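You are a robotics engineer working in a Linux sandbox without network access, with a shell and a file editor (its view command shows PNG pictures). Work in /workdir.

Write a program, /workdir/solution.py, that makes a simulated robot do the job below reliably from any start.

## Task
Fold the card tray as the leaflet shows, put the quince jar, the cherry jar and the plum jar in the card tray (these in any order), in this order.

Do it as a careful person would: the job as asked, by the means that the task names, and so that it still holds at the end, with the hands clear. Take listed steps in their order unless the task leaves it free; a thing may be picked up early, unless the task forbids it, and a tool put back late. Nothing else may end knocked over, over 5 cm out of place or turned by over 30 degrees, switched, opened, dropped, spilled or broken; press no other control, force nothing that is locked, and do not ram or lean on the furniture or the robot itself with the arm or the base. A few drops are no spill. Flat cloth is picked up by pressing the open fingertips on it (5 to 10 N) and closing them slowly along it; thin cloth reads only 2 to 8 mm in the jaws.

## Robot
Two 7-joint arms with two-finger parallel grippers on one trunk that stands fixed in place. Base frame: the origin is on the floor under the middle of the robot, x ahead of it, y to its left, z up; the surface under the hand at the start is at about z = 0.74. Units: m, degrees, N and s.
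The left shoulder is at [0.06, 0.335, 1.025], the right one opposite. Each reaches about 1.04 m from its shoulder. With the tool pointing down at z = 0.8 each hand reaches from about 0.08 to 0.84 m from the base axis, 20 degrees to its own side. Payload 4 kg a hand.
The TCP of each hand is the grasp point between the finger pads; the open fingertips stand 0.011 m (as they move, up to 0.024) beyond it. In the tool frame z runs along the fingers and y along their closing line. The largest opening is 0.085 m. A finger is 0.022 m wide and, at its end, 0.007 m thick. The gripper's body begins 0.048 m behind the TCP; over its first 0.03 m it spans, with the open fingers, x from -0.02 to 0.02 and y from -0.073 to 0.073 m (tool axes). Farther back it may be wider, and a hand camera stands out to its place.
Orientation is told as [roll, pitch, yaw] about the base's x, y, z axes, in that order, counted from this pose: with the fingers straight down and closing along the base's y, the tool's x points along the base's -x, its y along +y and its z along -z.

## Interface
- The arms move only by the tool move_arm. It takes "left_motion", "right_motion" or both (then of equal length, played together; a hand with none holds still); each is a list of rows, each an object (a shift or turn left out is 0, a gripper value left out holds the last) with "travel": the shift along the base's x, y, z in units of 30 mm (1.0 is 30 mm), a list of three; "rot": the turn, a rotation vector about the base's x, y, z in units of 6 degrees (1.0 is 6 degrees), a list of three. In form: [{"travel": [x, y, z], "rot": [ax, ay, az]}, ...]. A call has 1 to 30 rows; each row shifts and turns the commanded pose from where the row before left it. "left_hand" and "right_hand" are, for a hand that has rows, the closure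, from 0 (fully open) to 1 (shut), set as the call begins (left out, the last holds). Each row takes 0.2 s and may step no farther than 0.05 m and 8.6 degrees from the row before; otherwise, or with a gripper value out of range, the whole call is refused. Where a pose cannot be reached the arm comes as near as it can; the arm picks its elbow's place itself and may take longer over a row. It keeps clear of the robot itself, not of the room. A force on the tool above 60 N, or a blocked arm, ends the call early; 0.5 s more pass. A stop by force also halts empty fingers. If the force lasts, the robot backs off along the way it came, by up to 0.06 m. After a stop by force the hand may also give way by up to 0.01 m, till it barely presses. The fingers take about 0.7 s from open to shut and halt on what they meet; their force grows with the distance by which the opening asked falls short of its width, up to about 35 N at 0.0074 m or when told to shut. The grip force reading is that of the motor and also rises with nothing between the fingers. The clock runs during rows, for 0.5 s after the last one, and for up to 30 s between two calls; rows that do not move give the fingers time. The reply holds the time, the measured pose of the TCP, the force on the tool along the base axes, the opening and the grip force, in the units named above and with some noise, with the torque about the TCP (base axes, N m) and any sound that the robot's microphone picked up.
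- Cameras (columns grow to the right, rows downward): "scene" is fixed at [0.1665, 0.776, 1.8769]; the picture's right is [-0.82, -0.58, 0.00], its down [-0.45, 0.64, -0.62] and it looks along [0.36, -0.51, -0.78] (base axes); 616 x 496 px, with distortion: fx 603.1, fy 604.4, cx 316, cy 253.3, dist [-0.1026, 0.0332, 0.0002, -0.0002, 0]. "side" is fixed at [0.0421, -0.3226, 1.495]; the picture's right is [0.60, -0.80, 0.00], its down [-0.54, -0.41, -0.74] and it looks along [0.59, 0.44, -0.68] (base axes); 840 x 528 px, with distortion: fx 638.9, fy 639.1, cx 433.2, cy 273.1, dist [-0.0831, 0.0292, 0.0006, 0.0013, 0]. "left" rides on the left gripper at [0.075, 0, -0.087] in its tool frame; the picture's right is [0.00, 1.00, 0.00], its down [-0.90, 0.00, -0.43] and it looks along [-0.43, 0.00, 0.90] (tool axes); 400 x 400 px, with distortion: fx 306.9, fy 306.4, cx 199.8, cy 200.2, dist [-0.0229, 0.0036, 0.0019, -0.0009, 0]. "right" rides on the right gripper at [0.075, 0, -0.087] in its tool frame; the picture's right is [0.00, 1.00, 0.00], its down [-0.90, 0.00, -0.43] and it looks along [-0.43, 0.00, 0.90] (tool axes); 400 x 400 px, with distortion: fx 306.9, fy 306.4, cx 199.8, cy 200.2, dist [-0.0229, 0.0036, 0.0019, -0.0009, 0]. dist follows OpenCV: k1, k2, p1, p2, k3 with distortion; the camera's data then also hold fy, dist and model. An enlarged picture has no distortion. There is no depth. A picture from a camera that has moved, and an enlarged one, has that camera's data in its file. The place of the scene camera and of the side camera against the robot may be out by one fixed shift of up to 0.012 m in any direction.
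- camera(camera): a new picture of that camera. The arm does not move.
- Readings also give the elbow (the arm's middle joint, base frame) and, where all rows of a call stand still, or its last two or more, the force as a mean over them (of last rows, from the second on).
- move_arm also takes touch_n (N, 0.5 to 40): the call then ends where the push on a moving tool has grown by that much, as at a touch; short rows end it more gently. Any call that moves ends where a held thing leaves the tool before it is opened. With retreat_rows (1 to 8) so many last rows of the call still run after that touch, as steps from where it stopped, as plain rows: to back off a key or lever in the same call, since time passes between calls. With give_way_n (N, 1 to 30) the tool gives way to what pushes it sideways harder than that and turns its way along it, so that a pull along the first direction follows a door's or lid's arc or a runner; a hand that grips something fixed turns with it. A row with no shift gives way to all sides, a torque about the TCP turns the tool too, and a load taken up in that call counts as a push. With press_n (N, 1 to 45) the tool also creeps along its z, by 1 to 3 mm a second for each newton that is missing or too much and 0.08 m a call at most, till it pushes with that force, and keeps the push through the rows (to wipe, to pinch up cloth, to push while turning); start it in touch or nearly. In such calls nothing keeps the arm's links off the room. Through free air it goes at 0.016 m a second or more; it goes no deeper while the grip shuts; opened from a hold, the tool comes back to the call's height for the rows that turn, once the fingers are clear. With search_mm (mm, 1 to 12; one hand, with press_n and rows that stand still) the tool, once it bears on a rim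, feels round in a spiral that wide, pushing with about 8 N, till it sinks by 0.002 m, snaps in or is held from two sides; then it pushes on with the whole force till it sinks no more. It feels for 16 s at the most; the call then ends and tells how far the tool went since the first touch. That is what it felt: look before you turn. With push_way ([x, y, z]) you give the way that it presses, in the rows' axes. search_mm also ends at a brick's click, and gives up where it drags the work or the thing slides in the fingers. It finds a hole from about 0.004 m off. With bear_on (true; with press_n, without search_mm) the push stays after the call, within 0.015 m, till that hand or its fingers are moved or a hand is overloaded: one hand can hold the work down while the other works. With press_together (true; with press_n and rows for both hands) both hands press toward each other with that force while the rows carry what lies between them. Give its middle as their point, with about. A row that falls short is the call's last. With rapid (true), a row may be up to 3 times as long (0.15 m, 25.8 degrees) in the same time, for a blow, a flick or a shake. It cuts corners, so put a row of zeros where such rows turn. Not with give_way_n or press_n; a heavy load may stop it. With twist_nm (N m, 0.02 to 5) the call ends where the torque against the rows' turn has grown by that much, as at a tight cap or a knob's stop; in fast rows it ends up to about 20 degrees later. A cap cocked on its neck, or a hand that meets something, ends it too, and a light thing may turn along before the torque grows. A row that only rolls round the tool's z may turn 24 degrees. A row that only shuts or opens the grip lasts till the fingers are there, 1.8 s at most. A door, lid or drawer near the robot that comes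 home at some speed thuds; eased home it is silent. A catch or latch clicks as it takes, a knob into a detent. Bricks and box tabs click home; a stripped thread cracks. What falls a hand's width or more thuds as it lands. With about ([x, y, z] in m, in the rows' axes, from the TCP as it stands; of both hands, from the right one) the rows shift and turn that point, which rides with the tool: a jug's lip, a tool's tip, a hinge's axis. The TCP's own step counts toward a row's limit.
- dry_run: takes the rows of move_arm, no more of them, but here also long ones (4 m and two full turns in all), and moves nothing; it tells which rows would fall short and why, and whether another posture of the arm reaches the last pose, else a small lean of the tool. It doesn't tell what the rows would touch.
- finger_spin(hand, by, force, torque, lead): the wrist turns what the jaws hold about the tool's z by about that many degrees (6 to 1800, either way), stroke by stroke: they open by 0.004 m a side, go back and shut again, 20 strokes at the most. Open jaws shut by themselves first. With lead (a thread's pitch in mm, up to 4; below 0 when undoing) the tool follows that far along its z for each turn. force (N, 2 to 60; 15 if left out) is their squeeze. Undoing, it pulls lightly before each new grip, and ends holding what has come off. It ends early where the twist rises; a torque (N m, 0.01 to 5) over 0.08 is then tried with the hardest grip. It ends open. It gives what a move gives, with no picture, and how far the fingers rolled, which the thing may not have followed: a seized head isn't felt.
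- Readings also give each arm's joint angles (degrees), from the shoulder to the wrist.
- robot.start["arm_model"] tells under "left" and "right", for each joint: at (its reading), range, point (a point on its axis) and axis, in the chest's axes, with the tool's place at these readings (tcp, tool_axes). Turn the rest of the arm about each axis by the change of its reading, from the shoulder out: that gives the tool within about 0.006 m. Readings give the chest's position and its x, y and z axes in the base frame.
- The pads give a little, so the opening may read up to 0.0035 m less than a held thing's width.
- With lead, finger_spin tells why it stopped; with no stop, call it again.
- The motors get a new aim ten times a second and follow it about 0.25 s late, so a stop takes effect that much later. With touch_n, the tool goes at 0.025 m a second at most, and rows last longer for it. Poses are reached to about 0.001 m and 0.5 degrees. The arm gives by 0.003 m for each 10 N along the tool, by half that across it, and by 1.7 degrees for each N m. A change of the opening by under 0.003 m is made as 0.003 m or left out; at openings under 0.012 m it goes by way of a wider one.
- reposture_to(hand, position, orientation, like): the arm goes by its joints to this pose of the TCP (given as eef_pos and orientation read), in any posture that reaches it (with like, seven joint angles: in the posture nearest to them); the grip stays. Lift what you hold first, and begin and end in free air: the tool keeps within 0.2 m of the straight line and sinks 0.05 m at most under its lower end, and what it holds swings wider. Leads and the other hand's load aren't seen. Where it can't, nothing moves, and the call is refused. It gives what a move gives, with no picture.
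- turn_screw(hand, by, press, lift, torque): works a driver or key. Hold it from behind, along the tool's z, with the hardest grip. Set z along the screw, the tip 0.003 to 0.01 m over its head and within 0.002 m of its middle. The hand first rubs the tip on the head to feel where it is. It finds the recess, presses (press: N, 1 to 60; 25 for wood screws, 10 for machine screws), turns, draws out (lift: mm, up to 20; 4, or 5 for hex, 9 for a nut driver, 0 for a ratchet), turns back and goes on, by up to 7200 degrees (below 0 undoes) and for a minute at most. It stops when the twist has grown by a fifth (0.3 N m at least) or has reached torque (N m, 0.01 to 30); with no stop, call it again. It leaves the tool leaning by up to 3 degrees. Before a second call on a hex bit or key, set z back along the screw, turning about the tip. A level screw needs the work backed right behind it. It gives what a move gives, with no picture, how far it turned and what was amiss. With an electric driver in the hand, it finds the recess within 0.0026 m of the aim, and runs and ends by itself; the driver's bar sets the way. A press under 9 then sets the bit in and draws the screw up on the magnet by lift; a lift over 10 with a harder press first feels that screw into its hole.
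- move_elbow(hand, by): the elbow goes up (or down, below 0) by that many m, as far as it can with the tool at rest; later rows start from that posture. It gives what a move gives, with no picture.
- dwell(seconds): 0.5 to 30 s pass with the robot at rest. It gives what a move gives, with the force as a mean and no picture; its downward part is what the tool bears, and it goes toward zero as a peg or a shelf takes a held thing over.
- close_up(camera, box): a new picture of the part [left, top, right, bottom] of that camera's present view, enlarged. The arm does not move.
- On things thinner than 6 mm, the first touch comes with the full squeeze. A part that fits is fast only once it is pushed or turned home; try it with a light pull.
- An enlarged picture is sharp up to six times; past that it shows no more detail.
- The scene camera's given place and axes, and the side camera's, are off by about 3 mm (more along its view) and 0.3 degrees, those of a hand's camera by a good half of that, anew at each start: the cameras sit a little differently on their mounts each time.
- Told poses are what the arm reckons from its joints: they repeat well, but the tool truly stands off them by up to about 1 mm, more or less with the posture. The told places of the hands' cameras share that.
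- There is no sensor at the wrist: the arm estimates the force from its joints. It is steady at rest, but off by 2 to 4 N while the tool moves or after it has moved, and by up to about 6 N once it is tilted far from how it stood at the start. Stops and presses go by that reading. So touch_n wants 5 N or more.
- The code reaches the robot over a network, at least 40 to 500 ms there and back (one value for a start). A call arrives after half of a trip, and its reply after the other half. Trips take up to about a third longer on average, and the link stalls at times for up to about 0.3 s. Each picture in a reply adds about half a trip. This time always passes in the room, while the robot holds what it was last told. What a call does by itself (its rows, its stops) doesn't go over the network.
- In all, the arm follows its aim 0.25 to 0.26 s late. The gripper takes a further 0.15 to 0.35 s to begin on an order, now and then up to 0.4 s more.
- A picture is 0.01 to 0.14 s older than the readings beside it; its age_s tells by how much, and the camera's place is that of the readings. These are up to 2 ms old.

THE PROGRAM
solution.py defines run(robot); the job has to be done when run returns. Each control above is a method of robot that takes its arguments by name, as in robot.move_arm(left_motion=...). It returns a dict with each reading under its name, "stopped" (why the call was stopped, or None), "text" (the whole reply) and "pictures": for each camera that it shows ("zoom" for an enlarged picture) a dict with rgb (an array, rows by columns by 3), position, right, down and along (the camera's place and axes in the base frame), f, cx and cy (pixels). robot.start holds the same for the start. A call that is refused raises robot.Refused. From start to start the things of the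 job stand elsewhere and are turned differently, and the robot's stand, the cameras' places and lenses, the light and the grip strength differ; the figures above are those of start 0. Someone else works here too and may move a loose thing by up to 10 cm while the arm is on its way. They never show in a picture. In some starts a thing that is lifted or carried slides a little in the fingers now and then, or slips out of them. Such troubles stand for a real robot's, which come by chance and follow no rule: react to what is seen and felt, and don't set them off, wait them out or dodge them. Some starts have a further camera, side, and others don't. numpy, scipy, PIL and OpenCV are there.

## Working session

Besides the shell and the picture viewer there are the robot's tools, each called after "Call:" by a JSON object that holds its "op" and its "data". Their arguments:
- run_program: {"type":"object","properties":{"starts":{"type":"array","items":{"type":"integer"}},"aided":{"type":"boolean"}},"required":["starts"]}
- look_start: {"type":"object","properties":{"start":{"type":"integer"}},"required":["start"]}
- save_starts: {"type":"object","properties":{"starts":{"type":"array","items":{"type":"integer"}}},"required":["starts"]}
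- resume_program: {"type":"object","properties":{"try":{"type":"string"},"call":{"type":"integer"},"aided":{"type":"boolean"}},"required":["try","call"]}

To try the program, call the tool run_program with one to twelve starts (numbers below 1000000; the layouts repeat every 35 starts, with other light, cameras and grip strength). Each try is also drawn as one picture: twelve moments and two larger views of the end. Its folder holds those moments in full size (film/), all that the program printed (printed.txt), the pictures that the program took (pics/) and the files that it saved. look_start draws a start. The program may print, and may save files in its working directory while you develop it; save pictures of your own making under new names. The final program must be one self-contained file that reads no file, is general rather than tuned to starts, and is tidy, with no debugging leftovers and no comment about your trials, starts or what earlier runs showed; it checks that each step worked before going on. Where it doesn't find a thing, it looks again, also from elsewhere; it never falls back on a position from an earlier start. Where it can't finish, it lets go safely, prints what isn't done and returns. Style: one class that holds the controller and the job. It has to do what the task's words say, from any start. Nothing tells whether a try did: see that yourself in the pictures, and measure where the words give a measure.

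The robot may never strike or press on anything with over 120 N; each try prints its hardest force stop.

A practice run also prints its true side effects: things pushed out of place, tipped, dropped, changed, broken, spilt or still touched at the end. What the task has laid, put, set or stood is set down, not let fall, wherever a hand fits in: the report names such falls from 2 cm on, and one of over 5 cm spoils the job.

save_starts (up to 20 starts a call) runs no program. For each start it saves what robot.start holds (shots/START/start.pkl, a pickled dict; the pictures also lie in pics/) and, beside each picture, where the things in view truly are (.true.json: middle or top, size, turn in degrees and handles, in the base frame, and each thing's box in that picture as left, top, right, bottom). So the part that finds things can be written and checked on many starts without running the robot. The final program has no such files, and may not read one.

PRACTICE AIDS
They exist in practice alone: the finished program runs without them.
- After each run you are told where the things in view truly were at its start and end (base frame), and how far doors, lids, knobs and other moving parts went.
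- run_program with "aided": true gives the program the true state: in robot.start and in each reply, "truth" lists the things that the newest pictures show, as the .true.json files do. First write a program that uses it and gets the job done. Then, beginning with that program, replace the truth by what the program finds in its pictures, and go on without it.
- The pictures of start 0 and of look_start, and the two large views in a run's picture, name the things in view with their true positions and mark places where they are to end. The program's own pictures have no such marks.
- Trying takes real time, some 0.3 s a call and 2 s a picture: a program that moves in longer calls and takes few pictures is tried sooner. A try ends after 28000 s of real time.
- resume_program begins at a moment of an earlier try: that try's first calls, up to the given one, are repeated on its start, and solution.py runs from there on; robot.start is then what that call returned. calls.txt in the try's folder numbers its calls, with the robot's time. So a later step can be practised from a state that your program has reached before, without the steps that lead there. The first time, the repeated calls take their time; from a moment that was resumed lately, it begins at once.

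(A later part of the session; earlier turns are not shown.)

Call:
{"op": "run_program", "data": {"starts": [8,9,10,11,12,13], "aided": true}}

```text
start 8: the program ran to its end; ended at 917 s after 403 calls; force stops 0; side effects: none; picture: runs/064_start8/film.png
truly, at the start (base frame, m): card tray middle [0.487, 0.026, 0.741], turned 118.0 degrees; quince jar middle [0.588, 0.311, 0.776], turned 84.0 degrees; card tray inside top [0.484, 0.024, 0.743], turned 118.0 degrees; cherry jar middle [0.413, -0.214, 0.776], turned -50.0 degrees; plum jar middle [0.647, -0.387, 0.776], turned 80.0 degrees; card tray right front ear middle [0.501, 0.204, 0.741], turned to 0.0 degrees (shut 90.0, open 0.0); card tray left back ear middle [0.474, -0.152, 0.741], turned to 0.0 degrees (shut 90.0, open 0.0); card tray left inner wall middle [0.594, -0.171, 0.741], turned to 0.0 degrees (shut 90.0, open 0.0); card tray left wall top middle [0.578, -0.141, 0.741], turned to 0.0 degrees (shut 90.0, open 0.0); card tray right outer wall middle [0.414, 0.162, 0.741], turned to 0.0 degrees (shut 90.0, open 0.0); card tray right wall top middle [0.397, 0.193, 0.741], turned to 0.0 degrees (shut 90.0, open 0.0); card tray left outer wall middle [0.561, -0.11, 0.741], turned to 0.0 degrees (shut 90.0, open 0.0); card tray right inner wall middle [0.381, 0.223, 0.741], turned to 0.0 degrees (shut 90.0, open 0.0); card tray front wall middle [0.574, 0.073, 0.741], turned to 0.0 degrees (shut 90.0, open 0.0); card tray right back ear middle [0.331, 0.111, 0.741], turned to 0.0 degrees (shut 90.0, open 0.0); card tray left front ear middle [0.644, -0.06, 0.741], turned to 0.0 degrees (shut 90.0, open 0.0)
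truly, at the end (base frame, m): card tray middle [0.463, 0.07, 0.741], turned 91.0 degrees; quince jar middle [0.463, 0.141, 0.779], turned 118.0 degrees; card tray inside top [0.459, 0.07, 0.743], turned 91.0 degrees; cherry jar middle [0.464, 0.074, 0.779], turned -79.0 degrees; plum jar middle [0.466, -0.001, 0.779], turned 47.0 degrees; card tray right wall top middle [0.46, 0.19, 0.804], turned to 94.0 degrees (shut 90.0, open 0.0); card tray left wall top middle [0.466, -0.05, 0.804], turned to 92.8 degrees (shut 90.0, open 0.0); card tray right back ear middle [0.424, 0.189, 0.772], turned to 89.6 degrees (shut 90.0, open 0.0); card tray right outer wall middle [0.46, 0.193, 0.773], turned to 89.6 degrees (shut 90.0, open 0.0); card tray left back ear middle [0.429, -0.051, 0.772], turned to 89.6 degrees (shut 90.0, open 0.0); card tray left outer wall middle [0.466, -0.054, 0.773], turned to 89.6 degrees (shut 90.0, open 0.0); card tray right inner wall middle [0.461, 0.186, 0.773], turned to 85.3 degrees (shut 90.0, open 0.0); card tray left inner wall middle [0.466, -0.046, 0.773], turned to 86.5 degrees (shut 90.0, open 0.0); card tray left front ear middle [0.503, -0.049, 0.771], turned to 89.6 degrees (shut 90.0, open 0.0); card tray back wall middle [0.397, 0.068, 0.773], turned to 89.3 degrees (shut 90.0, open 0.0); card tray front wall middle [0.53, 0.072, 0.773], turned to 90.7 degrees (shut 90.0, open 0.0)
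truly, parts that move: card tray right front ear turns from 90 (shut) to 0 (open) degrees: 0 at the start, -0.4 to 130.9 on the way, 89.6 at the end; card tray left back ear turns from 90 (shut) to 0 (open) degrees: 0 at the start, -0.1 to 127.8 on the way, 89.6 at the end; card tray left inner wall turns from 90 (shut) to 0 (open) degrees: 0 at the start, 0 to 109.6 on the way, 86.5 at the end; card tray left wall top turns from 90 (shut) to 0 (open) degrees: 0 at the start, 0 to 98.1 on the way, 92.8 at the end; card tray right outer wall turns from 90 (shut) to 0 (open) degrees: 0 at the start, 0 to 92.4 on the way, 89.6 at the end; card tray right wall top turns from 90 (shut) to 0 (open) degrees: 0 at the start, 0 to 94.9 on the way, 94 at the end; card tray left outer wall turns from 90 (shut) to 0 (open) degrees: 0 at the start, 0 to 91.2 on the way, 89.6 at the end; card tray right inner wall turns from 90 (shut) to 0 (open) degrees: 0 at the start, 0 to 107.7 on the way, 85.3 at the end

start 9: the program ran to its end; ended at 921 s after 387 calls; force stops 0; side effects: none; picture: runs/064_start9/film.png
truly, at the start (base frame, m): card tray middle [0.622, 0.092, 0.741], turned -108.0 degrees; quince jar middle [0.669, 0.456, 0.776], turned 87.0 degrees; card tray inside top [0.626, 0.091, 0.743], turned -108.0 degrees; cherry jar middle [0.49, -0.27, 0.776], turned -136.0 degrees; plum jar middle [0.621, -0.299, 0.776], turned -156.0 degrees; card tray left front ear middle [0.575, 0.265, 0.741], turned to 0.0 degrees (shut 90.0, open 0.0); card tray front wall middle [0.528, 0.122, 0.741], turned to 0.0 degrees (shut 90.0, open 0.0); card tray left outer wall middle [0.669, 0.24, 0.741], turned to 0.0 degrees (shut 90.0, open 0.0);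 card tray left wall top middle [0.68, 0.273, 0.741], turned to 0.0 degrees (shut 90.0, open 0.0); card tray right inner wall middle [0.554, -0.121, 0.741], turned to 0.0 degrees (shut 90.0, open 0.0); card tray right front ear middle [0.484, -0.021, 0.741], turned to 0.0 degrees (shut 90.0, open 0.0); card tray right wall top middle [0.564, -0.088, 0.741], turned to 0.0 degrees (shut 90.0, open 0.0); card tray left inner wall middle [0.69, 0.306, 0.741], turned to 0.0 degrees (shut 90.0, open 0.0); card tray right outer wall middle [0.575, -0.055, 0.741], turned to 0.0 degrees (shut 90.0, open 0.0); card tray left back ear middle [0.76, 0.206, 0.741], turned to 0.0 degrees (shut 90.0, open 0.0); card tray back wall middle [0.716, 0.063, 0.741], turned to 0.0 degrees (shut 90.0, open 0.0)
truly, at the end (base frame, m): card tray middle [0.52, 0.065, 0.741], turned -92.0 degrees; quince jar middle [0.522, 0.134, 0.779], turned 115.0 degrees; card tray inside top [0.524, 0.065, 0.743], turned -92.0 degrees; cherry jar middle [0.519, -0.005, 0.779], turned -161.0 degrees; plum jar middle [0.521, 0.066, 0.779], turned 172.0 degrees; card tray left wall top middle [0.524, 0.186, 0.804], turned to 91.3 degrees (shut 90.0, open 0.0); card tray right wall top middle [0.516, -0.055, 0.804], turned to 92.4 degrees (shut 90.0, open 0.0); card tray left front ear middle [0.487, 0.187, 0.772], turned to 89.6 degrees (shut 90.0, open 0.0); card tray right front ear middle [0.479, -0.054, 0.772], turned to 89.6 degrees (shut 90.0, open 0.0); card tray left outer wall middle [0.524, 0.189, 0.773], turned to 89.6 degrees (shut 90.0, open 0.0); card tray right outer wall middle [0.516, -0.058, 0.773], turned to 89.6 degrees (shut 90.0, open 0.0); card tray left inner wall middle [0.524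, 0.182, 0.773], turned to 88.1 degrees (shut 90.0, open 0.0); card tray right inner wall middle [0.516, -0.051, 0.773], turned to 87.0 degrees (shut 90.0, open 0.0); card tray left back ear middle [0.561, 0.184, 0.772], turned to 89.6 degrees (shut 90.0, open 0.0); card tray right back ear middle [0.553, -0.056, 0.772], turned to 89.6 degrees (shut 90.0, open 0.0); card tray front wall middle [0.453, 0.067, 0.773], turned to 89.4 degrees (shut 90.0, open 0.0)
truly, parts that move: card tray left front ear turns from 90 (shut) to 0 (open) degrees: 0 at the start, -0.4 to 129.5 on the way, 89.6 at the end; card tray front wall turns from 90 (shut) to 0 (open) degrees: 0 at the start, 0 to 134.3 on the way, 89.4 at the end; card tray left outer wall turns from 90 (shut) to 0 (open) degrees: 0 at the start, 0 to 90.4 on the way, 89.6 at the end; card tray left wall top turns from 90 (shut) to 0 (open) degrees: 0 at the start, -0.1 to 98.2 on the way, 91.3 at the end; card tray right inner wall turns from 90 (shut) to 0 (open) degrees: 0 at the start, 0 to 110 on the way, 87 at the end; card tray right front ear turns from 90 (shut) to 0 (open) degrees: 0 at the start, -0.4 to 128.7 on the way, 89.6 at the end; card tray right wall top turns from 90 (shut) to 0 (open) degrees: 0 at the start, -0.4 to 99.2 on the way, 92.4 at the end; card tray left inner wall turns from 90 (shut) to 0 (open) degrees: 0 at the start, 0 to 99.5 on the way, 88.1 at the end

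start 10: the program ran to its end; ended at 818 s after 378 calls; force stops 0; side effects: none; picture: runs/064_start10/film.png
truly, at the start (base frame, m): card tray middle [0.519, -0.106, 0.741], turned 90.0 degrees; quince jar middle [0.461, 0.215, 0.776], turned 122.0 degrees; card tray inside top [0.515, -0.106, 0.743], turned 90.0 degrees; cherry jar middle [0.374, -0.47, 0.776], turned -150.0 degrees; plum jar middle [0.59, -0.494, 0.776], turned -117.0 degrees; card tray right outer wall middle [0.518, 0.049, 0.741], turned to 0.0 degrees (shut 90.0, open 0.0); card tray right wall top middle [0.518, 0.084, 0.741], turned to 0.0 degrees (shut 90.0, open 0.0); card tray right front ear middle [0.615, 0.045, 0.741], turned to 0.0 degrees (shut 90.0, open 0.0); card tray right inner wall middle [0.517, 0.118, 0.741], turned to 0.0 degrees (shut 90.0, open 0.0); card tray right back ear middle [0.421, 0.044, 0.741], turned to 0.0 degrees (shut 90.0, open 0.0); card tray left inner wall middle [0.52, -0.33, 0.741], turned to 0.0 degrees (shut 90.0, open 0.0); card tray front wall middle [0.617, -0.105, 0.741], turned to 0.0 degrees (shut 90.0, open 0.0); card tray back wall middle [0.42, -0.106, 0.741], turned to 0.0 degrees (shut 90.0, open 0.0); card tray left wall top middle [0.519, -0.296, 0.741], turned to 0.0 degrees (shut 90.0, open 0.0); card tray left outer wall middle [0.519, -0.261, 0.741], turned to 0.0 degrees (shut 90.0, open 0.0); card tray left back ear middle [0.423, -0.256, 0.741], turned to 0.0 degrees (shut 90.0, open 0.0)
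truly, at the end (base frame, m): card tray middle [0.415, 0.068, 0.741], turned 90.0 degrees; quince jar middle [0.414, 0.138, 0.779], turned 155.0 degrees; card tray inside top [0.411, 0.068, 0.743], turned 90.0 degrees; cherry jar middle [0.414, 0.07, 0.779], turned -179.0 degrees; plum jar middle [0.414, -0.003, 0.779], turned -146.0 degrees; card tray left wall top middle [0.416, -0.052, 0.804], turned to 93.8 degrees (shut 90.0, open 0.0); card tray right wall top middle [0.414, 0.188, 0.804], turned to 93.5 degrees (shut 90.0, open 0.0); card tray left back ear middle [0.379, -0.052, 0.772], turned to 89.6 degrees (shut 90.0, open 0.0); card tray right back ear middle [0.377, 0.188, 0.772], turned to 89.6 degrees (shut 90.0, open 0.0); card tray left outer wall middle [0.416, -0.055, 0.773], turned to 89.6 degrees (shut 90.0, open 0.0); card tray right outer wall middle [0.414, 0.192, 0.773], turned to 89.6 degrees (shut 90.0, open 0.0); card tray left inner wall middle [0.416, -0.048, 0.773], turned to 85.5 degrees (shut 90.0, open 0.0); card tray right inner wall middle [0.414, 0.184, 0.773], turned to 85.8 degrees (shut 90.0, open 0.0); card tray left front ear middle [0.452, -0.052, 0.772], turned to 89.6 degrees (shut 90.0, open 0.0); card tray right front ear middle [0.45, 0.188, 0.772], turned to 89.6 degrees (shut 90.0, open 0.0); card tray back wall middle [0.348, 0.068, 0.773], turned to 89.9 degrees (shut 90.0, open 0.0)
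truly, parts that move: card tray right outer wall turns from 90 (shut) to 0 (open) degrees: 0 at the start, 0 to 91.8 on the way, 89.6 at the end; card tray right wall top turns from 90 (shut) to 0 (open) degrees: 0 at the start, 0 to 94.2 on the way, 93.5 at the end; card tray right front ear turns from 90 (shut) to 0 (open) degrees: 0 at the start, -1.1 to 130.7 on the way, 89.6 at the end; card tray right inner wall turns from 90 (shut) to 0 (open) degrees: 0 at the start, 0 to 101.8 on the way, 85.8 at the end; card tray right back ear turns from 90 (shut) to 0 (open) degrees: 0 at the start, -0.1 to 129.4 on the way, 89.6 at the end; card tray left inner wall turns from 90 (shut) to 0 (open) degrees: 0 at the start, 0 to 109.7 on the way, 85.5 at the end; card tray front wall turns from 90 (shut) to 0 (open) degrees: 0 at the start, 0 to 134.8 on the way, 90.2 at the end; card tray back wall turns from 90 (shut) to 0 (open) degrees: 0 at the start, -0.1 to 134.1 on the way, 89.9 at the end

start 11: the program ran to its end; ended at 849 s after 403 calls; force stops 0; side effects: none; picture: runs/064_start11/film.png
truly, at the start (base frame, m): card tray middle [0.547, 0.136, 0.741], turned -96.0 degrees; quince jar middle [0.464, 0.39, 0.776], turned -156.0 degrees; card tray inside top [0.551, 0.135, 0.743], turned -96.0 degrees; cherry jar middle [0.504, -0.244, 0.776], turned 6.0 degrees; plum jar middle [0.418, -0.217, 0.776], turned 141.0 degrees; card tray left front ear middle [0.465, 0.294, 0.741], turned to 0.0 degrees (shut 90.0, open 0.0); card tray left outer wall middle [0.562, 0.29, 0.741], turned to 0.0 degrees (shut 90.0, open 0.0); card tray left wall top middle [0.565, 0.325, 0.741], turned to 0.0 degrees (shut 90.0, open 0.0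); card tray right inner wall middle [0.525, -0.087, 0.741], turned to 0.0 degrees (shut 90.0, open 0.0); card tray left inner wall middle [0.569, 0.359, 0.741], turned to 0.0 degrees (shut 90.0, open 0.0); card tray right wall top middle [0.529, -0.053, 0.741], turned to 0.0 degrees (shut 90.0, open 0.0); card tray right front ear middle [0.436, -0.004, 0.741], turned to 0.0 degrees (shut 90.0, open 0.0); card tray front wall middle [0.449, 0.145, 0.741], turned to 0.0 degrees (shut 90.0, open 0.0); card tray right outer wall middle [0.532, -0.018, 0.741], turned to 0.0 degrees (shut 90.0, open 0.0); card tray left back ear middle [0.658, 0.276, 0.741], turned to 0.0 degrees (shut 90.0, open 0.0); card tray right back ear middle [0.629, -0.023, 0.741], turned to 0.0 degrees (shut 90.0, open 0.0)
truly, at the end (base frame, m): card tray middle [0.47, 0.072, 0.741], turned -91.0 degrees; quince jar middle [0.474, 0.14, 0.779], turned -126.0 degrees; card tray inside top [0.474, 0.072, 0.743], turned -91.0 degrees; cherry jar middle [0.473, 0.074, 0.779], turned -25.0 degrees; plum jar middle [0.471, 0.001, 0.779], turned 110.0 degrees; card tray right wall top middle [0.468, -0.049, 0.804], turned to 94.1 degrees (shut 90.0, open 0.0); card tray left wall top middle [0.473, 0.192, 0.804], turned to 94.0 degrees (shut 90.0, open 0.0); card tray right outer wall middle [0.468, -0.052, 0.773], turned to 89.6 degrees (shut 90.0, open 0.0); card tray left front ear middle [0.436, 0.192, 0.772], turned to 89.6 degrees (shut 90.0, open 0.0); card tray left outer wall middle [0.473, 0.195, 0.773], turned to 89.6 degrees (shut 90.0, open 0.0); card tray right inner wall middle [0.468, -0.045, 0.773], turned to 85.3 degrees (shut 90.0, open 0.0); card tray left inner wall middle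 [0.473, 0.188, 0.773], turned to 85.4 degrees (shut 90.0, open 0.0); card tray left back ear middle [0.509, 0.191, 0.771], turned to 89.6 degrees (shut 90.0, open 0.0); card tray front wall middle [0.404, 0.073, 0.773], turned to 90.5 degrees (shut 90.0, open 0.0); card tray back wall middle [0.537, 0.07, 0.773], turned to 90.5 degrees (shut 90.0, open 0.0); leaflet middle [0.831, 0.215, 0.873], turned -79.0 degrees
truly, parts that move: card tray left front ear turns from 90 (shut) to 0 (open) degrees: 0 at the start, -0.1 to 127.3 on the way, 89.6 at the end; card tray left outer wall turns from 90 (shut) to 0 (open) degrees: 0 at the start, 0 to 91.4 on the way, 89.6 at the end; card tray left wall top turns from 90 (shut) to 0 (open) degrees: 0 at the start, 0 to 94.9 on the way, 94 at the end; card tray right inner wall turns from 90 (shut) to 0 (open) degrees: 0 at the start, 0 to 100.8 on the way, 85.3 at the end; card tray left inner wall turns from 90 (shut) to 0 (open) degrees: 0 at the start, 0 to 105.6 on the way, 85.4 at the end; card tray right wall top turns from 90 (shut) to 0 (open) degrees: 0 at the start, -0.4 to 98.6 on the way, 94.1 at the end; card tray right front ear turns from 90 (shut) to 0 (open) degrees: 0 at the start, -0.1 to 129.8 on the way, 89.6 at the end; card tray front wall turns from 90 (shut) to 0 (open) degrees: 0 at the start, 0 to 134 on the way, 90.5 at the end

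start 12: the program ran to its end; ended at 835 s after 413 calls; force stops 0; side effects: none; picture: runs/064_start12/film.png
truly, at the start (base frame, m): card tray middle [0.58, -0.169, 0.741], turned 75.0 degrees; quince jar middle [0.474, 0.207, 0.776], turned -112.0 degrees; card tray inside top [0.576, -0.168, 0.743], turned 75.0 degrees; cherry jar middle [0.749, -0.393, 0.776], turned 162.0 degrees; plum jar middle [0.606, -0.431, 0.776], turned 92.0 degrees; card tray right back ear middle [0.524, 0.0, 0.741], turned to 0.0 degrees (shut 90.0, open 0.0); card tray right outer wall middle [0.619, -0.019, 0.741], turned to 0.0 degrees (shut 90.0, open 0.0); card tray right wall top middle [0.628, 0.015, 0.741], turned to 0.0 degrees (shut 90.0, open 0.0); card tray right inner wall middle [0.636, 0.048, 0.741], turned to 0.0 degrees (shut 90.0, open 0.0); card tray back wall middle [0.485, -0.144, 0.741], turned to 0.0 degrees (shut 90.0, open 0.0); card tray left inner wall middle [0.524, -0.386, 0.741], turned to 0.0 degrees (shut 90.0, open 0.0); card tray left wall top middle [0.532, -0.353, 0.741], turned to 0.0 degrees (shut 90.0, open 0.0); card tray left back ear middle [0.449, -0.29, 0.741], turned to 0.0 degrees (shut 90.0, open 0.0); card tray left outer wall middle [0.541, -0.319, 0.741], turned to 0.0 degrees (shut 90.0, open 0.0); card tray right front ear middle [0.711, -0.048, 0.741], turned to 0.0 degrees (shut 90.0, open 0.0); card tray left front ear middle [0.636, -0.338, 0.741], turned to 0.0 degrees (shut 90.0, open 0.0)
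truly, at the end (base frame, m): card tray middle [0.522, 0.07, 0.741], turned 89.0 degrees; quince jar middle [0.524, 0.141, 0.779], turned -87.0 degrees; card tray inside top [0.518, 0.07, 0.743], turned 89.0 degrees; cherry jar middle [0.523, 0.073, 0.779], turned 132.0 degrees; plum jar middle [0.521, -0.003, 0.779], turned 51.0 degrees; card tray left wall top middle [0.519, -0.05, 0.804], turned to 94.9 degrees (shut 90.0, open 0.0); card tray right wall top middle [0.525, 0.19, 0.804], turned to 93.7 degrees (shut 90.0, open 0.0); card tray left back ear middle [0.483, -0.05, 0.772], turned to 89.6 degrees (shut 90.0, open 0.0); card tray left outer wall middle [0.519, -0.054, 0.773], turned to 89.6 degrees (shut 90.0, open 0.0); card tray right back ear middle [0.488, 0.191, 0.772], turned to 89.6 degrees (shut 90.0, open 0.0); card tray right outer wall middle [0.525, 0.193, 0.773], turned to 89.6 degrees (shut 90.0, open 0.0); card tray left inner wall middle [0.519, -0.047, 0.773], turned to 85.5 degrees (shut 90.0, open 0.0); card tray right inner wall middle [0.525, 0.186, 0.773], turned to 85.6 degrees (shut 90.0, open 0.0); card tray left front ear middle [0.556, -0.051, 0.772], turned to 89.6 degrees (shut 90.0, open 0.0); card tray right front ear middle [0.561, 0.189, 0.772], turned to 89.6 degrees (shut 90.0, open 0.0); card tray back wall middle [0.456, 0.071, 0.773], turned to 90.0 degrees (shut 90.0, open 0.0)
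truly, parts that move: card tray right back ear turns from 90 (shut) to 0 (open) degrees: 0 at the start, 0 to 128.3 on the way, 89.6 at the end; card tray right outer wall turns from 90 (shut) to 0 (open) degrees: 0 at the start, 0 to 91.4 on the way, 89.6 at the end; card tray right wall top turns from 90 (shut) to 0 (open) degrees: 0 at the start, -0.4 to 94.9 on the way, 93.7 at the end; card tray right inner wall turns from 90 (shut) to 0 (open) degrees: 0 at the start, 0 to 109.2 on the way, 85.6 at the end; card tray back wall turns from 90 (shut) to 0 (open) degrees: 0 at the start, 0 to 134 on the way, 90 at the end; card tray left inner wall turns from 90 (shut) to 0 (open) degrees: 0 at the start, 0 to 108.6 on the way, 85.5 at the end; card tray left wall top turns from 90 (shut) to 0 (open) degrees: 0 at the start, -0.6 to 99.1 on the way, 94.9 at the end; card tray left back ear turns from 90 (shut) to 0 (open) degrees: 0 at the start, 0 to 130.1 on the way, 89.6 at the end

start 13: the program ran to its end; ended at 816 s after 389 calls; force stops 0; side effects: none; picture: runs/064_start13/film.png
truly, at the start (base frame, m): card tray middle [0.592, -0.007, 0.741], turned -80.0 degrees; quince jar middle [0.536, 0.417, 0.776], turned 20.0 degrees; card tray inside top [0.596, -0.006, 0.743], turned -80.0 degrees; cherry jar middle [0.605, -0.337, 0.776], turned -116.0 degrees; plum jar middle [0.489, -0.294, 0.776], turned -55.0 degrees; card tray right front ear middle [0.523, -0.171, 0.741], turned to 0.0 degrees (shut 90.0, open 0.0); card tray right wall top middle [0.626, -0.193, 0.741], turned to 0.0 degrees (shut 90.0, open 0.0); card tray right inner wall middle [0.632, -0.227, 0.741], turned to 0.0 degrees (shut 90.0, open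 0.0); card tray right outer wall middle [0.619, -0.159, 0.741], turned to 0.0 degrees (shut 90.0, open 0.0); card tray front wall middle [0.495, -0.024, 0.741], turned to 0.0 degrees (shut 90.0, open 0.0); card tray left front ear middle [0.47, 0.123, 0.741], turned to 0.0 degrees (shut 90.0, open 0.0); card tray right back ear middle [0.714, -0.137, 0.741], turned to 0.0 degrees (shut 90.0, open 0.0); card tray left outer wall middle [0.564, 0.146, 0.741], turned to 0.0 degrees (shut 90.0, open 0.0); card tray left wall top middle [0.558, 0.18, 0.741], turned to 0.0 degrees (shut 90.0, open 0.0); card tray left inner wall middle [0.552, 0.214, 0.741], turned to 0.0 degrees (shut 90.0, open 0.0); card tray back wall middle [0.688, 0.011, 0.741], turned to 0.0 degrees (shut 90.0, open 0.0)
truly, at the end (base frame, m): card tray middle [0.521, 0.07, 0.741], turned -88.0 degrees; quince jar middle [0.521, 0.14, 0.779], turned 51.0 degrees; card tray inside top [0.525, 0.07, 0.743], turned -88.0 degrees; cherry jar middle [0.523, 0.074, 0.779], turned -145.0 degrees; plum jar middle [0.525, 0.0, 0.779], turned -82.0 degrees; card tray left wall top middle [0.517, 0.19, 0.804], turned to 93.8 degrees (shut 90.0, open 0.0); card tray right wall top middle [0.524, -0.05, 0.804], turned to 94.7 degrees (shut 90.0, open 0.0); card tray left front ear middle [0.481, 0.189, 0.772], turned to 89.6 degrees (shut 90.0, open 0.0); card tray right front ear middle [0.488, -0.051, 0.772], turned to 89.6 degrees (shut 90.0, open 0.0); card tray left outer wall middle [0.517, 0.194, 0.773], turned to 89.6 degrees (shut 90.0, open 0.0); card tray right outer wall middle [0.524, -0.053, 0.773], turned to 89.6 degrees (shut 90.0, open 0.0); card tray left inner wall middle [0.517, 0.187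, 0.773], turned to 85.5 degrees (shut 90.0, open 0.0); card tray right inner wall middle [0.524, -0.046, 0.773], turned to 84.6 degrees (shut 90.0, open 0.0); card tray right back ear middle [0.561, -0.049, 0.772], turned to 89.6 degrees (shut 90.0, open 0.0); card tray left back ear middle [0.554, 0.191, 0.772], turned to 89.6 degrees (shut 90.0, open 0.0); card tray front wall middle [0.454, 0.068, 0.773], turned to 90.0 degrees (shut 90.0, open 0.0)
truly, parts that move: card tray right front ear turns from 90 (shut) to 0 (open) degrees: 0 at the start, 0 to 127.7 on the way, 89.6 at the end; card tray right wall top turns from 90 (shut) to 0 (open) degrees: 0 at the start, 0 to 98.5 on the way, 94.7 at the end; card tray right inner wall turns from 90 (shut) to 0 (open) degrees: 0 at the start, 0 to 99.7 on the way, 84.6 at the end; card tray right outer wall turns from 90 (shut) to 0 (open) degrees: 0 at the start, 0 to 91.8 on the way, 89.6 at the end; card tray front wall turns from 90 (shut) to 0 (open) degrees: 0 at the start, 0 to 133.2 on the way, 90 at the end; card tray left front ear turns from 90 (shut) to 0 (open) degrees: 0 at the start, 0 to 129.1 on the way, 89.6 at the end; card tray right back ear turns from 90 (shut) to 0 (open) degrees: 0 at the start, -0.1 to 131 on the way, 89.6 at the end; card tray left outer wall turns from 90 (shut) to 0 (open) degrees: 0 at the start, 0 to 91.9 on the way, 89.6 at the end
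```

```bash
cd /workdir && ls && ls runs 2>/dev/null | tail -8; wc -l src/*.py; cat dev/build.sh; cat brief; cat lg
```

```text
__pycache__
brief
dev
geo.py
last.sh
lg
lg.sh
pics
runs
shots
solution.py
src
start0
view
062_start3
063_start3
064_start10
064_start11
064_start12
064_start13
064_start8
064_start9
   84 src/00_head.py
  134 src/20_arms.py
  418 src/30_vision.py
  273 src/40_fold.py
  283 src/50_jars.py
  147 src/60_job.py
 1339 total
#!/bin/bash
# build.sh [wrapper.py]  -> solution.py
cd /workdir; cat src/[0-9]*.py > solution.py
[ -n "$1" ] && cat dev/wrap.py dev/$1 >> solution.py
python3 -m py_compile solution.py
#!/bin/bash
# brief RUN [extra-exclude] [range]
sed -E 's/NW=.*\|/|/; s/(err\([^)]*\)).*/\1/; s/ F\([^)]*\)//g' runs/$1*/log.txt | grep -vE "\] (survey|rise|stand_by|look|let_go|attempt${2:+|$2})" | cut -c1-150 | sed -n "${3:-1,80}p"
#!/bin/bash
# lg RUN [grep-regex] [sed range]
for D in /workdir/runs/$1*/; do echo "## $(basename $D)"; grep -E "${2:-.}" ${D}log.txt | sed -E "s/ +/ /g; s/\[ /[/g; s/-0([,) ])/0\1/g" | cut -c1-${W:-200} | sed -n "${3:-1,\$}p"; done
```

```bash
cd /workdir && cat src/00_head.py src/20_arms.py
```

```text
"""Fold a roll-end card tray from its flat blank and stand three jars in it.

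Lengths are millimetres and angles degrees. Places are given in the base frame's x and y, with
heights counted from the table. The tray's own axes run across it (away from the robot) and
along it; each hand works at the end on its own side. "near" and "far" are -1 and 1 across.

The card springs back, so each crease is bent well past square while the other hand holds the
blank down. A jointed model of the blank, fitted to the hand cameras' pictures, tells where the
blank lies and how far each crease stands.
"""
import re
from collections import Counter

import cv2
import numpy as np
from scipy import ndimage
from scipy.spatial.transform import Rotation

SIDE = {"left": 1, "right": -1}
OTHER = {"left": "right", "right": "left"}
NEAR, FAR = -1, 1
TABLE_TOP = np.array([0.0, 0.0, 740.0])

TOOL_DOWN = np.diag([-1.0, 1.0, -1.0])
FULL_OPEN, NARROW_OPEN = 85.0, 66.0
WRIST_TO_TIP = 335.0
WRIST_REACH = 712.0
EASY_POSTURE = [-10, 28, -45, 82, 20, 80, 100]
JOINT_STIFFNESS = np.array([1500, 1000, 900, 1600, 400, 400, 1500])
HAND_OUTLINE = np.array([(x, side * y, z) for side in (1, -1) for x, y, z in
                         ((11, 52, 0), (-11, 52, 0), (0, 73, -70), (-53, 25, -110), (97, 25, -110), (-35, 35, -230))])

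CARD = 2.8
WALL_CREASE, WALL_HEIGHT, EAR_CREASE = 66.5, 63.5, 120.0
OUTER_CREASE, TOP_CREASE, INNER_CREASE, FLAP_END = 123.3, 186.3, 193.1, 254.0
CREASES = ("wall", "ear", "outer", "top", "inner")
EAR_OUTLINE = [(127.7, 120), (126.3, 155), (112, 181.5), (69.7, 181.5), (69.7, 120)]
WORK_FROM_EDGE, WORK_ASIDE = 116.0, 70.0

JAR_RADIUS, JAR_HEIGHT, LID_RADIUS, GRIP_HEIGHT = 27.0, 72.0, 24.0, 48.0
JAR_PITCH = 70.0
JARS = ("quince", "cherry", "plum")
# A lying jar from above, as bands of (weight of strong colour, span toward the lid, span from the axis).
LYING_PATTERN = [(1.0, (27.5, 35.5), (0, 22)), (0.8, (-28, 19), (0, 21)), (-0.9, (21.5, 25.5), (10, 26)),
                 (-0.5, (-36, 40), (26, 33)), (-0.3, (39, 46), (0, 26)), (-0.3, (-42, -34), (0, 26))]

MAP_CELL = 2.0
MAP = np.stack(np.meshgrid(np.arange(200, 1000, MAP_CELL), np.arange(-800, 800, MAP_CELL), indexing="ij"), -1)


def turn(axis, angle):
    return Rotation.from_euler(axis, angle, degrees=True).as_matrix()


def cos_sin(angle):
    return np.cos(np.radians(angle)), np.sin(np.radians(angle))


class TrayJob:
    def __init__(self, robot):
        self.robot = robot
        self.reply = robot.start
        self.aim = {hand: self.pose(hand) for hand in SIDE}
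        self.clicks = 0
        self.holds = {}
        self.held_at = None
        self.carrying = None
        self.taken_from = None
        self.table_colour = {}
        self.panels = self.blank_panels()
        self.state = {name: 0.0 for panel in self.panels for _, _, name in panel["hinges"]}
        self.state.update({name: 0.0 for name in ("x", "y", "yaw")})
        self.state.update({("mount", hand, index): 0.0 for hand in SIDE for index in range(6)})
        self.jars = {}
        self.fallen = set()
        self.loaded_jars = set()
        self.locked = set()
        self.tries = Counter()
        self.lost = True
        self.calibrated = False
        self.table_edge = None
        self.clearance = None
        self.bare = None

    # ------------------------------------------------------------------ arms

    def pose(self, hand):
        """The measured TCP pose as (position, rotation)."""
        angles = self.reply[hand + "_orientation"]
        return np.array(self.reply[hand + "_eef_pos"]) * 1000 - TABLE_TOP, turn("xyz", angles) @ TOOL_DOWN

    def opening(self, hand):
        return self.reply[hand + "_grip_width"] * 1000

    def force(self, hand):
        return np.array(self.reply[hand + "_contact_force"])

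    @staticmethod
    def finger_length(width):
        """How far the fingertips stand beyond the TCP at this opening."""
        return np.interp(width, [0, 20, 40, 60, 75, 85], [24.7, 24.4, 22.7, 19.2, 15.2, 11.7])

    def fingertip(self, hand):
        position, rotation = self.pose(hand)
        return position + rotation[:, 2] * self.finger_length(self.opening(hand))

    def tip_at(self, point, rotation, width=0.0, offset=0.0):
        """The TCP pose that puts the fingertips, or a point offset along their closing line, there."""
        return np.asarray(point) - rotation @ [0, offset, self.finger_length(width)], rotation

    def loaded(self, hand, pose, push, width=0.0):
        """The pose to command so that the yielding arm stands at this pose while it pushes so."""
        model = self.robot.start["arm_model"][hand]
        changes = np.radians(np.array(self.reply[hand + "_joint angles"]) - model["at"])
        spin, shift, points, axes = np.eye(3), np.zeros(3), [], []
        for point, axis, change in zip(np.array(model["point"]), np.array(model["axis"]), changes):
            points.append(spin @ point + shift)
            axes.append(spin @ axis)
            joint = Rotation.from_rotvec(axis * change).as_matrix()
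            spin, shift = spin @ joint, shift + spin @ (point - joint @ point)
        arms = spin @ model["tcp"] + shift - np.array(points)
        jacobian = np.vstack([np.cross(axes, arms).T, np.transpose(axes)])
        position, rotation = pose
        along, force = rotation[:, 2], -np.asarray(push, float)
        torque = np.cross(along * self.finger_length(width) / 1000, force)
        give = jacobian @ (jacobian.T @ np.r_[force, torque] / JOINT_STIFFNESS)
        sag = give[:3] * 1000 + 0.11 * force + 0.15 * along * (along @ force)
        return position - sag, Rotation.from_rotvec(-give[3:] - 0.008 * torque).as_matrix() @ rotation

    @staticmethod
    def subdivide(start, waypoints, step):
        """Poses from start through the waypoints, close enough together to be one row each."""
        route = []
        for goal in waypoints:
            shift = goal[0] - start[0]
            spin = Rotation.from_matrix(goal[1] @ start[1].T).as_rotvec()
            count = int(np.ceil(max(np.linalg.norm(shift) / step, np.degrees(np.linalg.norm(spin)) / 8, 1)))
            for part in np.arange(1, count + 1) / count:
                route.append((start[0] + shift * part, Rotation.from_rotvec(spin * part).as_matrix() @ start[1]))
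            start = goal
        return route

    def listen(self, reply):
        """Count the clicks of tabs going home that this reply tells of."""
        self.clicks += " ".join(re.findall(r"heard:.*", reply["text"])).count("click")
        return reply

    def send(self, routes, widths, touch):
        """One move_arm call along these routes; returns why it stopped, if it did."""
        call = {} if touch is None else {"touch_n": touch}
        for hand, route in routes.items():
            rows = []
            for position, rotation in route:
                spin = Rotation.from_matrix(rotation @ self.aim[hand][1].T).as_rotvec()
                rows.append({"travel": ((position - self.aim[hand][0]) / 30).tolist(),
                             "rot": (np.degrees(spin) / 6).tolist()})
                self.aim[hand] = position, rotation
            call[hand + "_motion"] = rows
            if hand in widths:
                call[hand + "_hand"] = float(np.clip(1 - widths[hand] / FULL_OPEN, 0, 1))
        self.reply = self.listen(self.robot.move_arm(**call))
        if self.reply["stopped"]:
            self.settle(*SIDE)
        for hand in routes:
            if hand + " hand out of reach" in self.reply["text"]:
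                self.settle(hand)
                raise RuntimeError(f"the {hand} hand fell short of a pose")
        return self.reply["stopped"]

    def move(self, paths, step=40.0, widths=None, pause=0, touch=None):
        """Lead the hands through their waypoints together; True if a touch ended the move.

        A stop lets both arms go slack. Where it only means that springy card has left the
        fingers, the move goes on and the other hand takes up its hold again.
        """
        widths = widths or {}
        paths = {**{hand: [self.aim[hand]] for hand in widths}, **paths}
        before = dict(self.aim)
        routes = {hand: self.subdivide(self.aim[hand], path, step) for hand, path in paths.items()}
        length = max(map(len, routes.values())) + pause
        routes = {hand: route + route[-1:] * (length - len(route)) for hand, route in routes.items()}
        for _ in range(length + 5):
            stop = self.send({hand: route[:30] for hand, route in routes.items()}, widths, touch)
            if not stop:
                routes = {hand: route[30:] for hand, route in routes.items()}
                if not any(routes.values()):
                    return False
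            elif "left the tool" in stop and not self.carrying:
                row = re.search(r"row (\d+)", stop)
                done = min(int(row.group(1)) if row else 30, max(map(len, routes.values()))) - 1
                rest = {hand: routes[hand][done:] if hand in routes else [before[hand]] for hand in SIDE}
                routes = {hand: self.subdivide(self.aim[hand], path, 45) for hand, path in rest.items()}
                length = max(map(len, routes.values())) + 1
                routes = {hand: route + route[-1:] * (length - len(route)) for hand, route in routes.items()}
            elif touch is not None and "as much as was asked" in stop:
                return True
            else:
                raise RuntimeError("a move was stopped: " + stop)
        raise RuntimeError("a move kept being stopped")

    def go(self, hand, *waypoints, step=40.0, width=None, pause=0, touch=None):
        widths = None if width is None else {hand: width}
        return self.move({hand: list(waypoints)} if waypoints else {}, step, widths, pause, touch)

    def take_posture(self):
        """Bring both arms, elbows out, to the posture in which the wrists have most room to turn."""
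        for hand in sorted(SIDE, key=lambda hand: SIDE[hand] * self.aim[hand][0][1]):
            position, rotation = self.upright(hand, 470, SIDE[hand] * 280, 280, 45)
            self.rise(hand, height=240)
            self.reply = self.robot.reposture_to(hand=hand, position=((position + TABLE_TOP) / 1000).tolist(),
                                                 orientation=[0, 0, SIDE[hand] * 45], like=EASY_POSTURE)
            self.settle(hand)

    def settle(self, *hands):
        """Take the measured poses of hands that bear no load as the commanded ones."""
        for hand in hands:
            self.aim[hand] = self.pose(hand)
```

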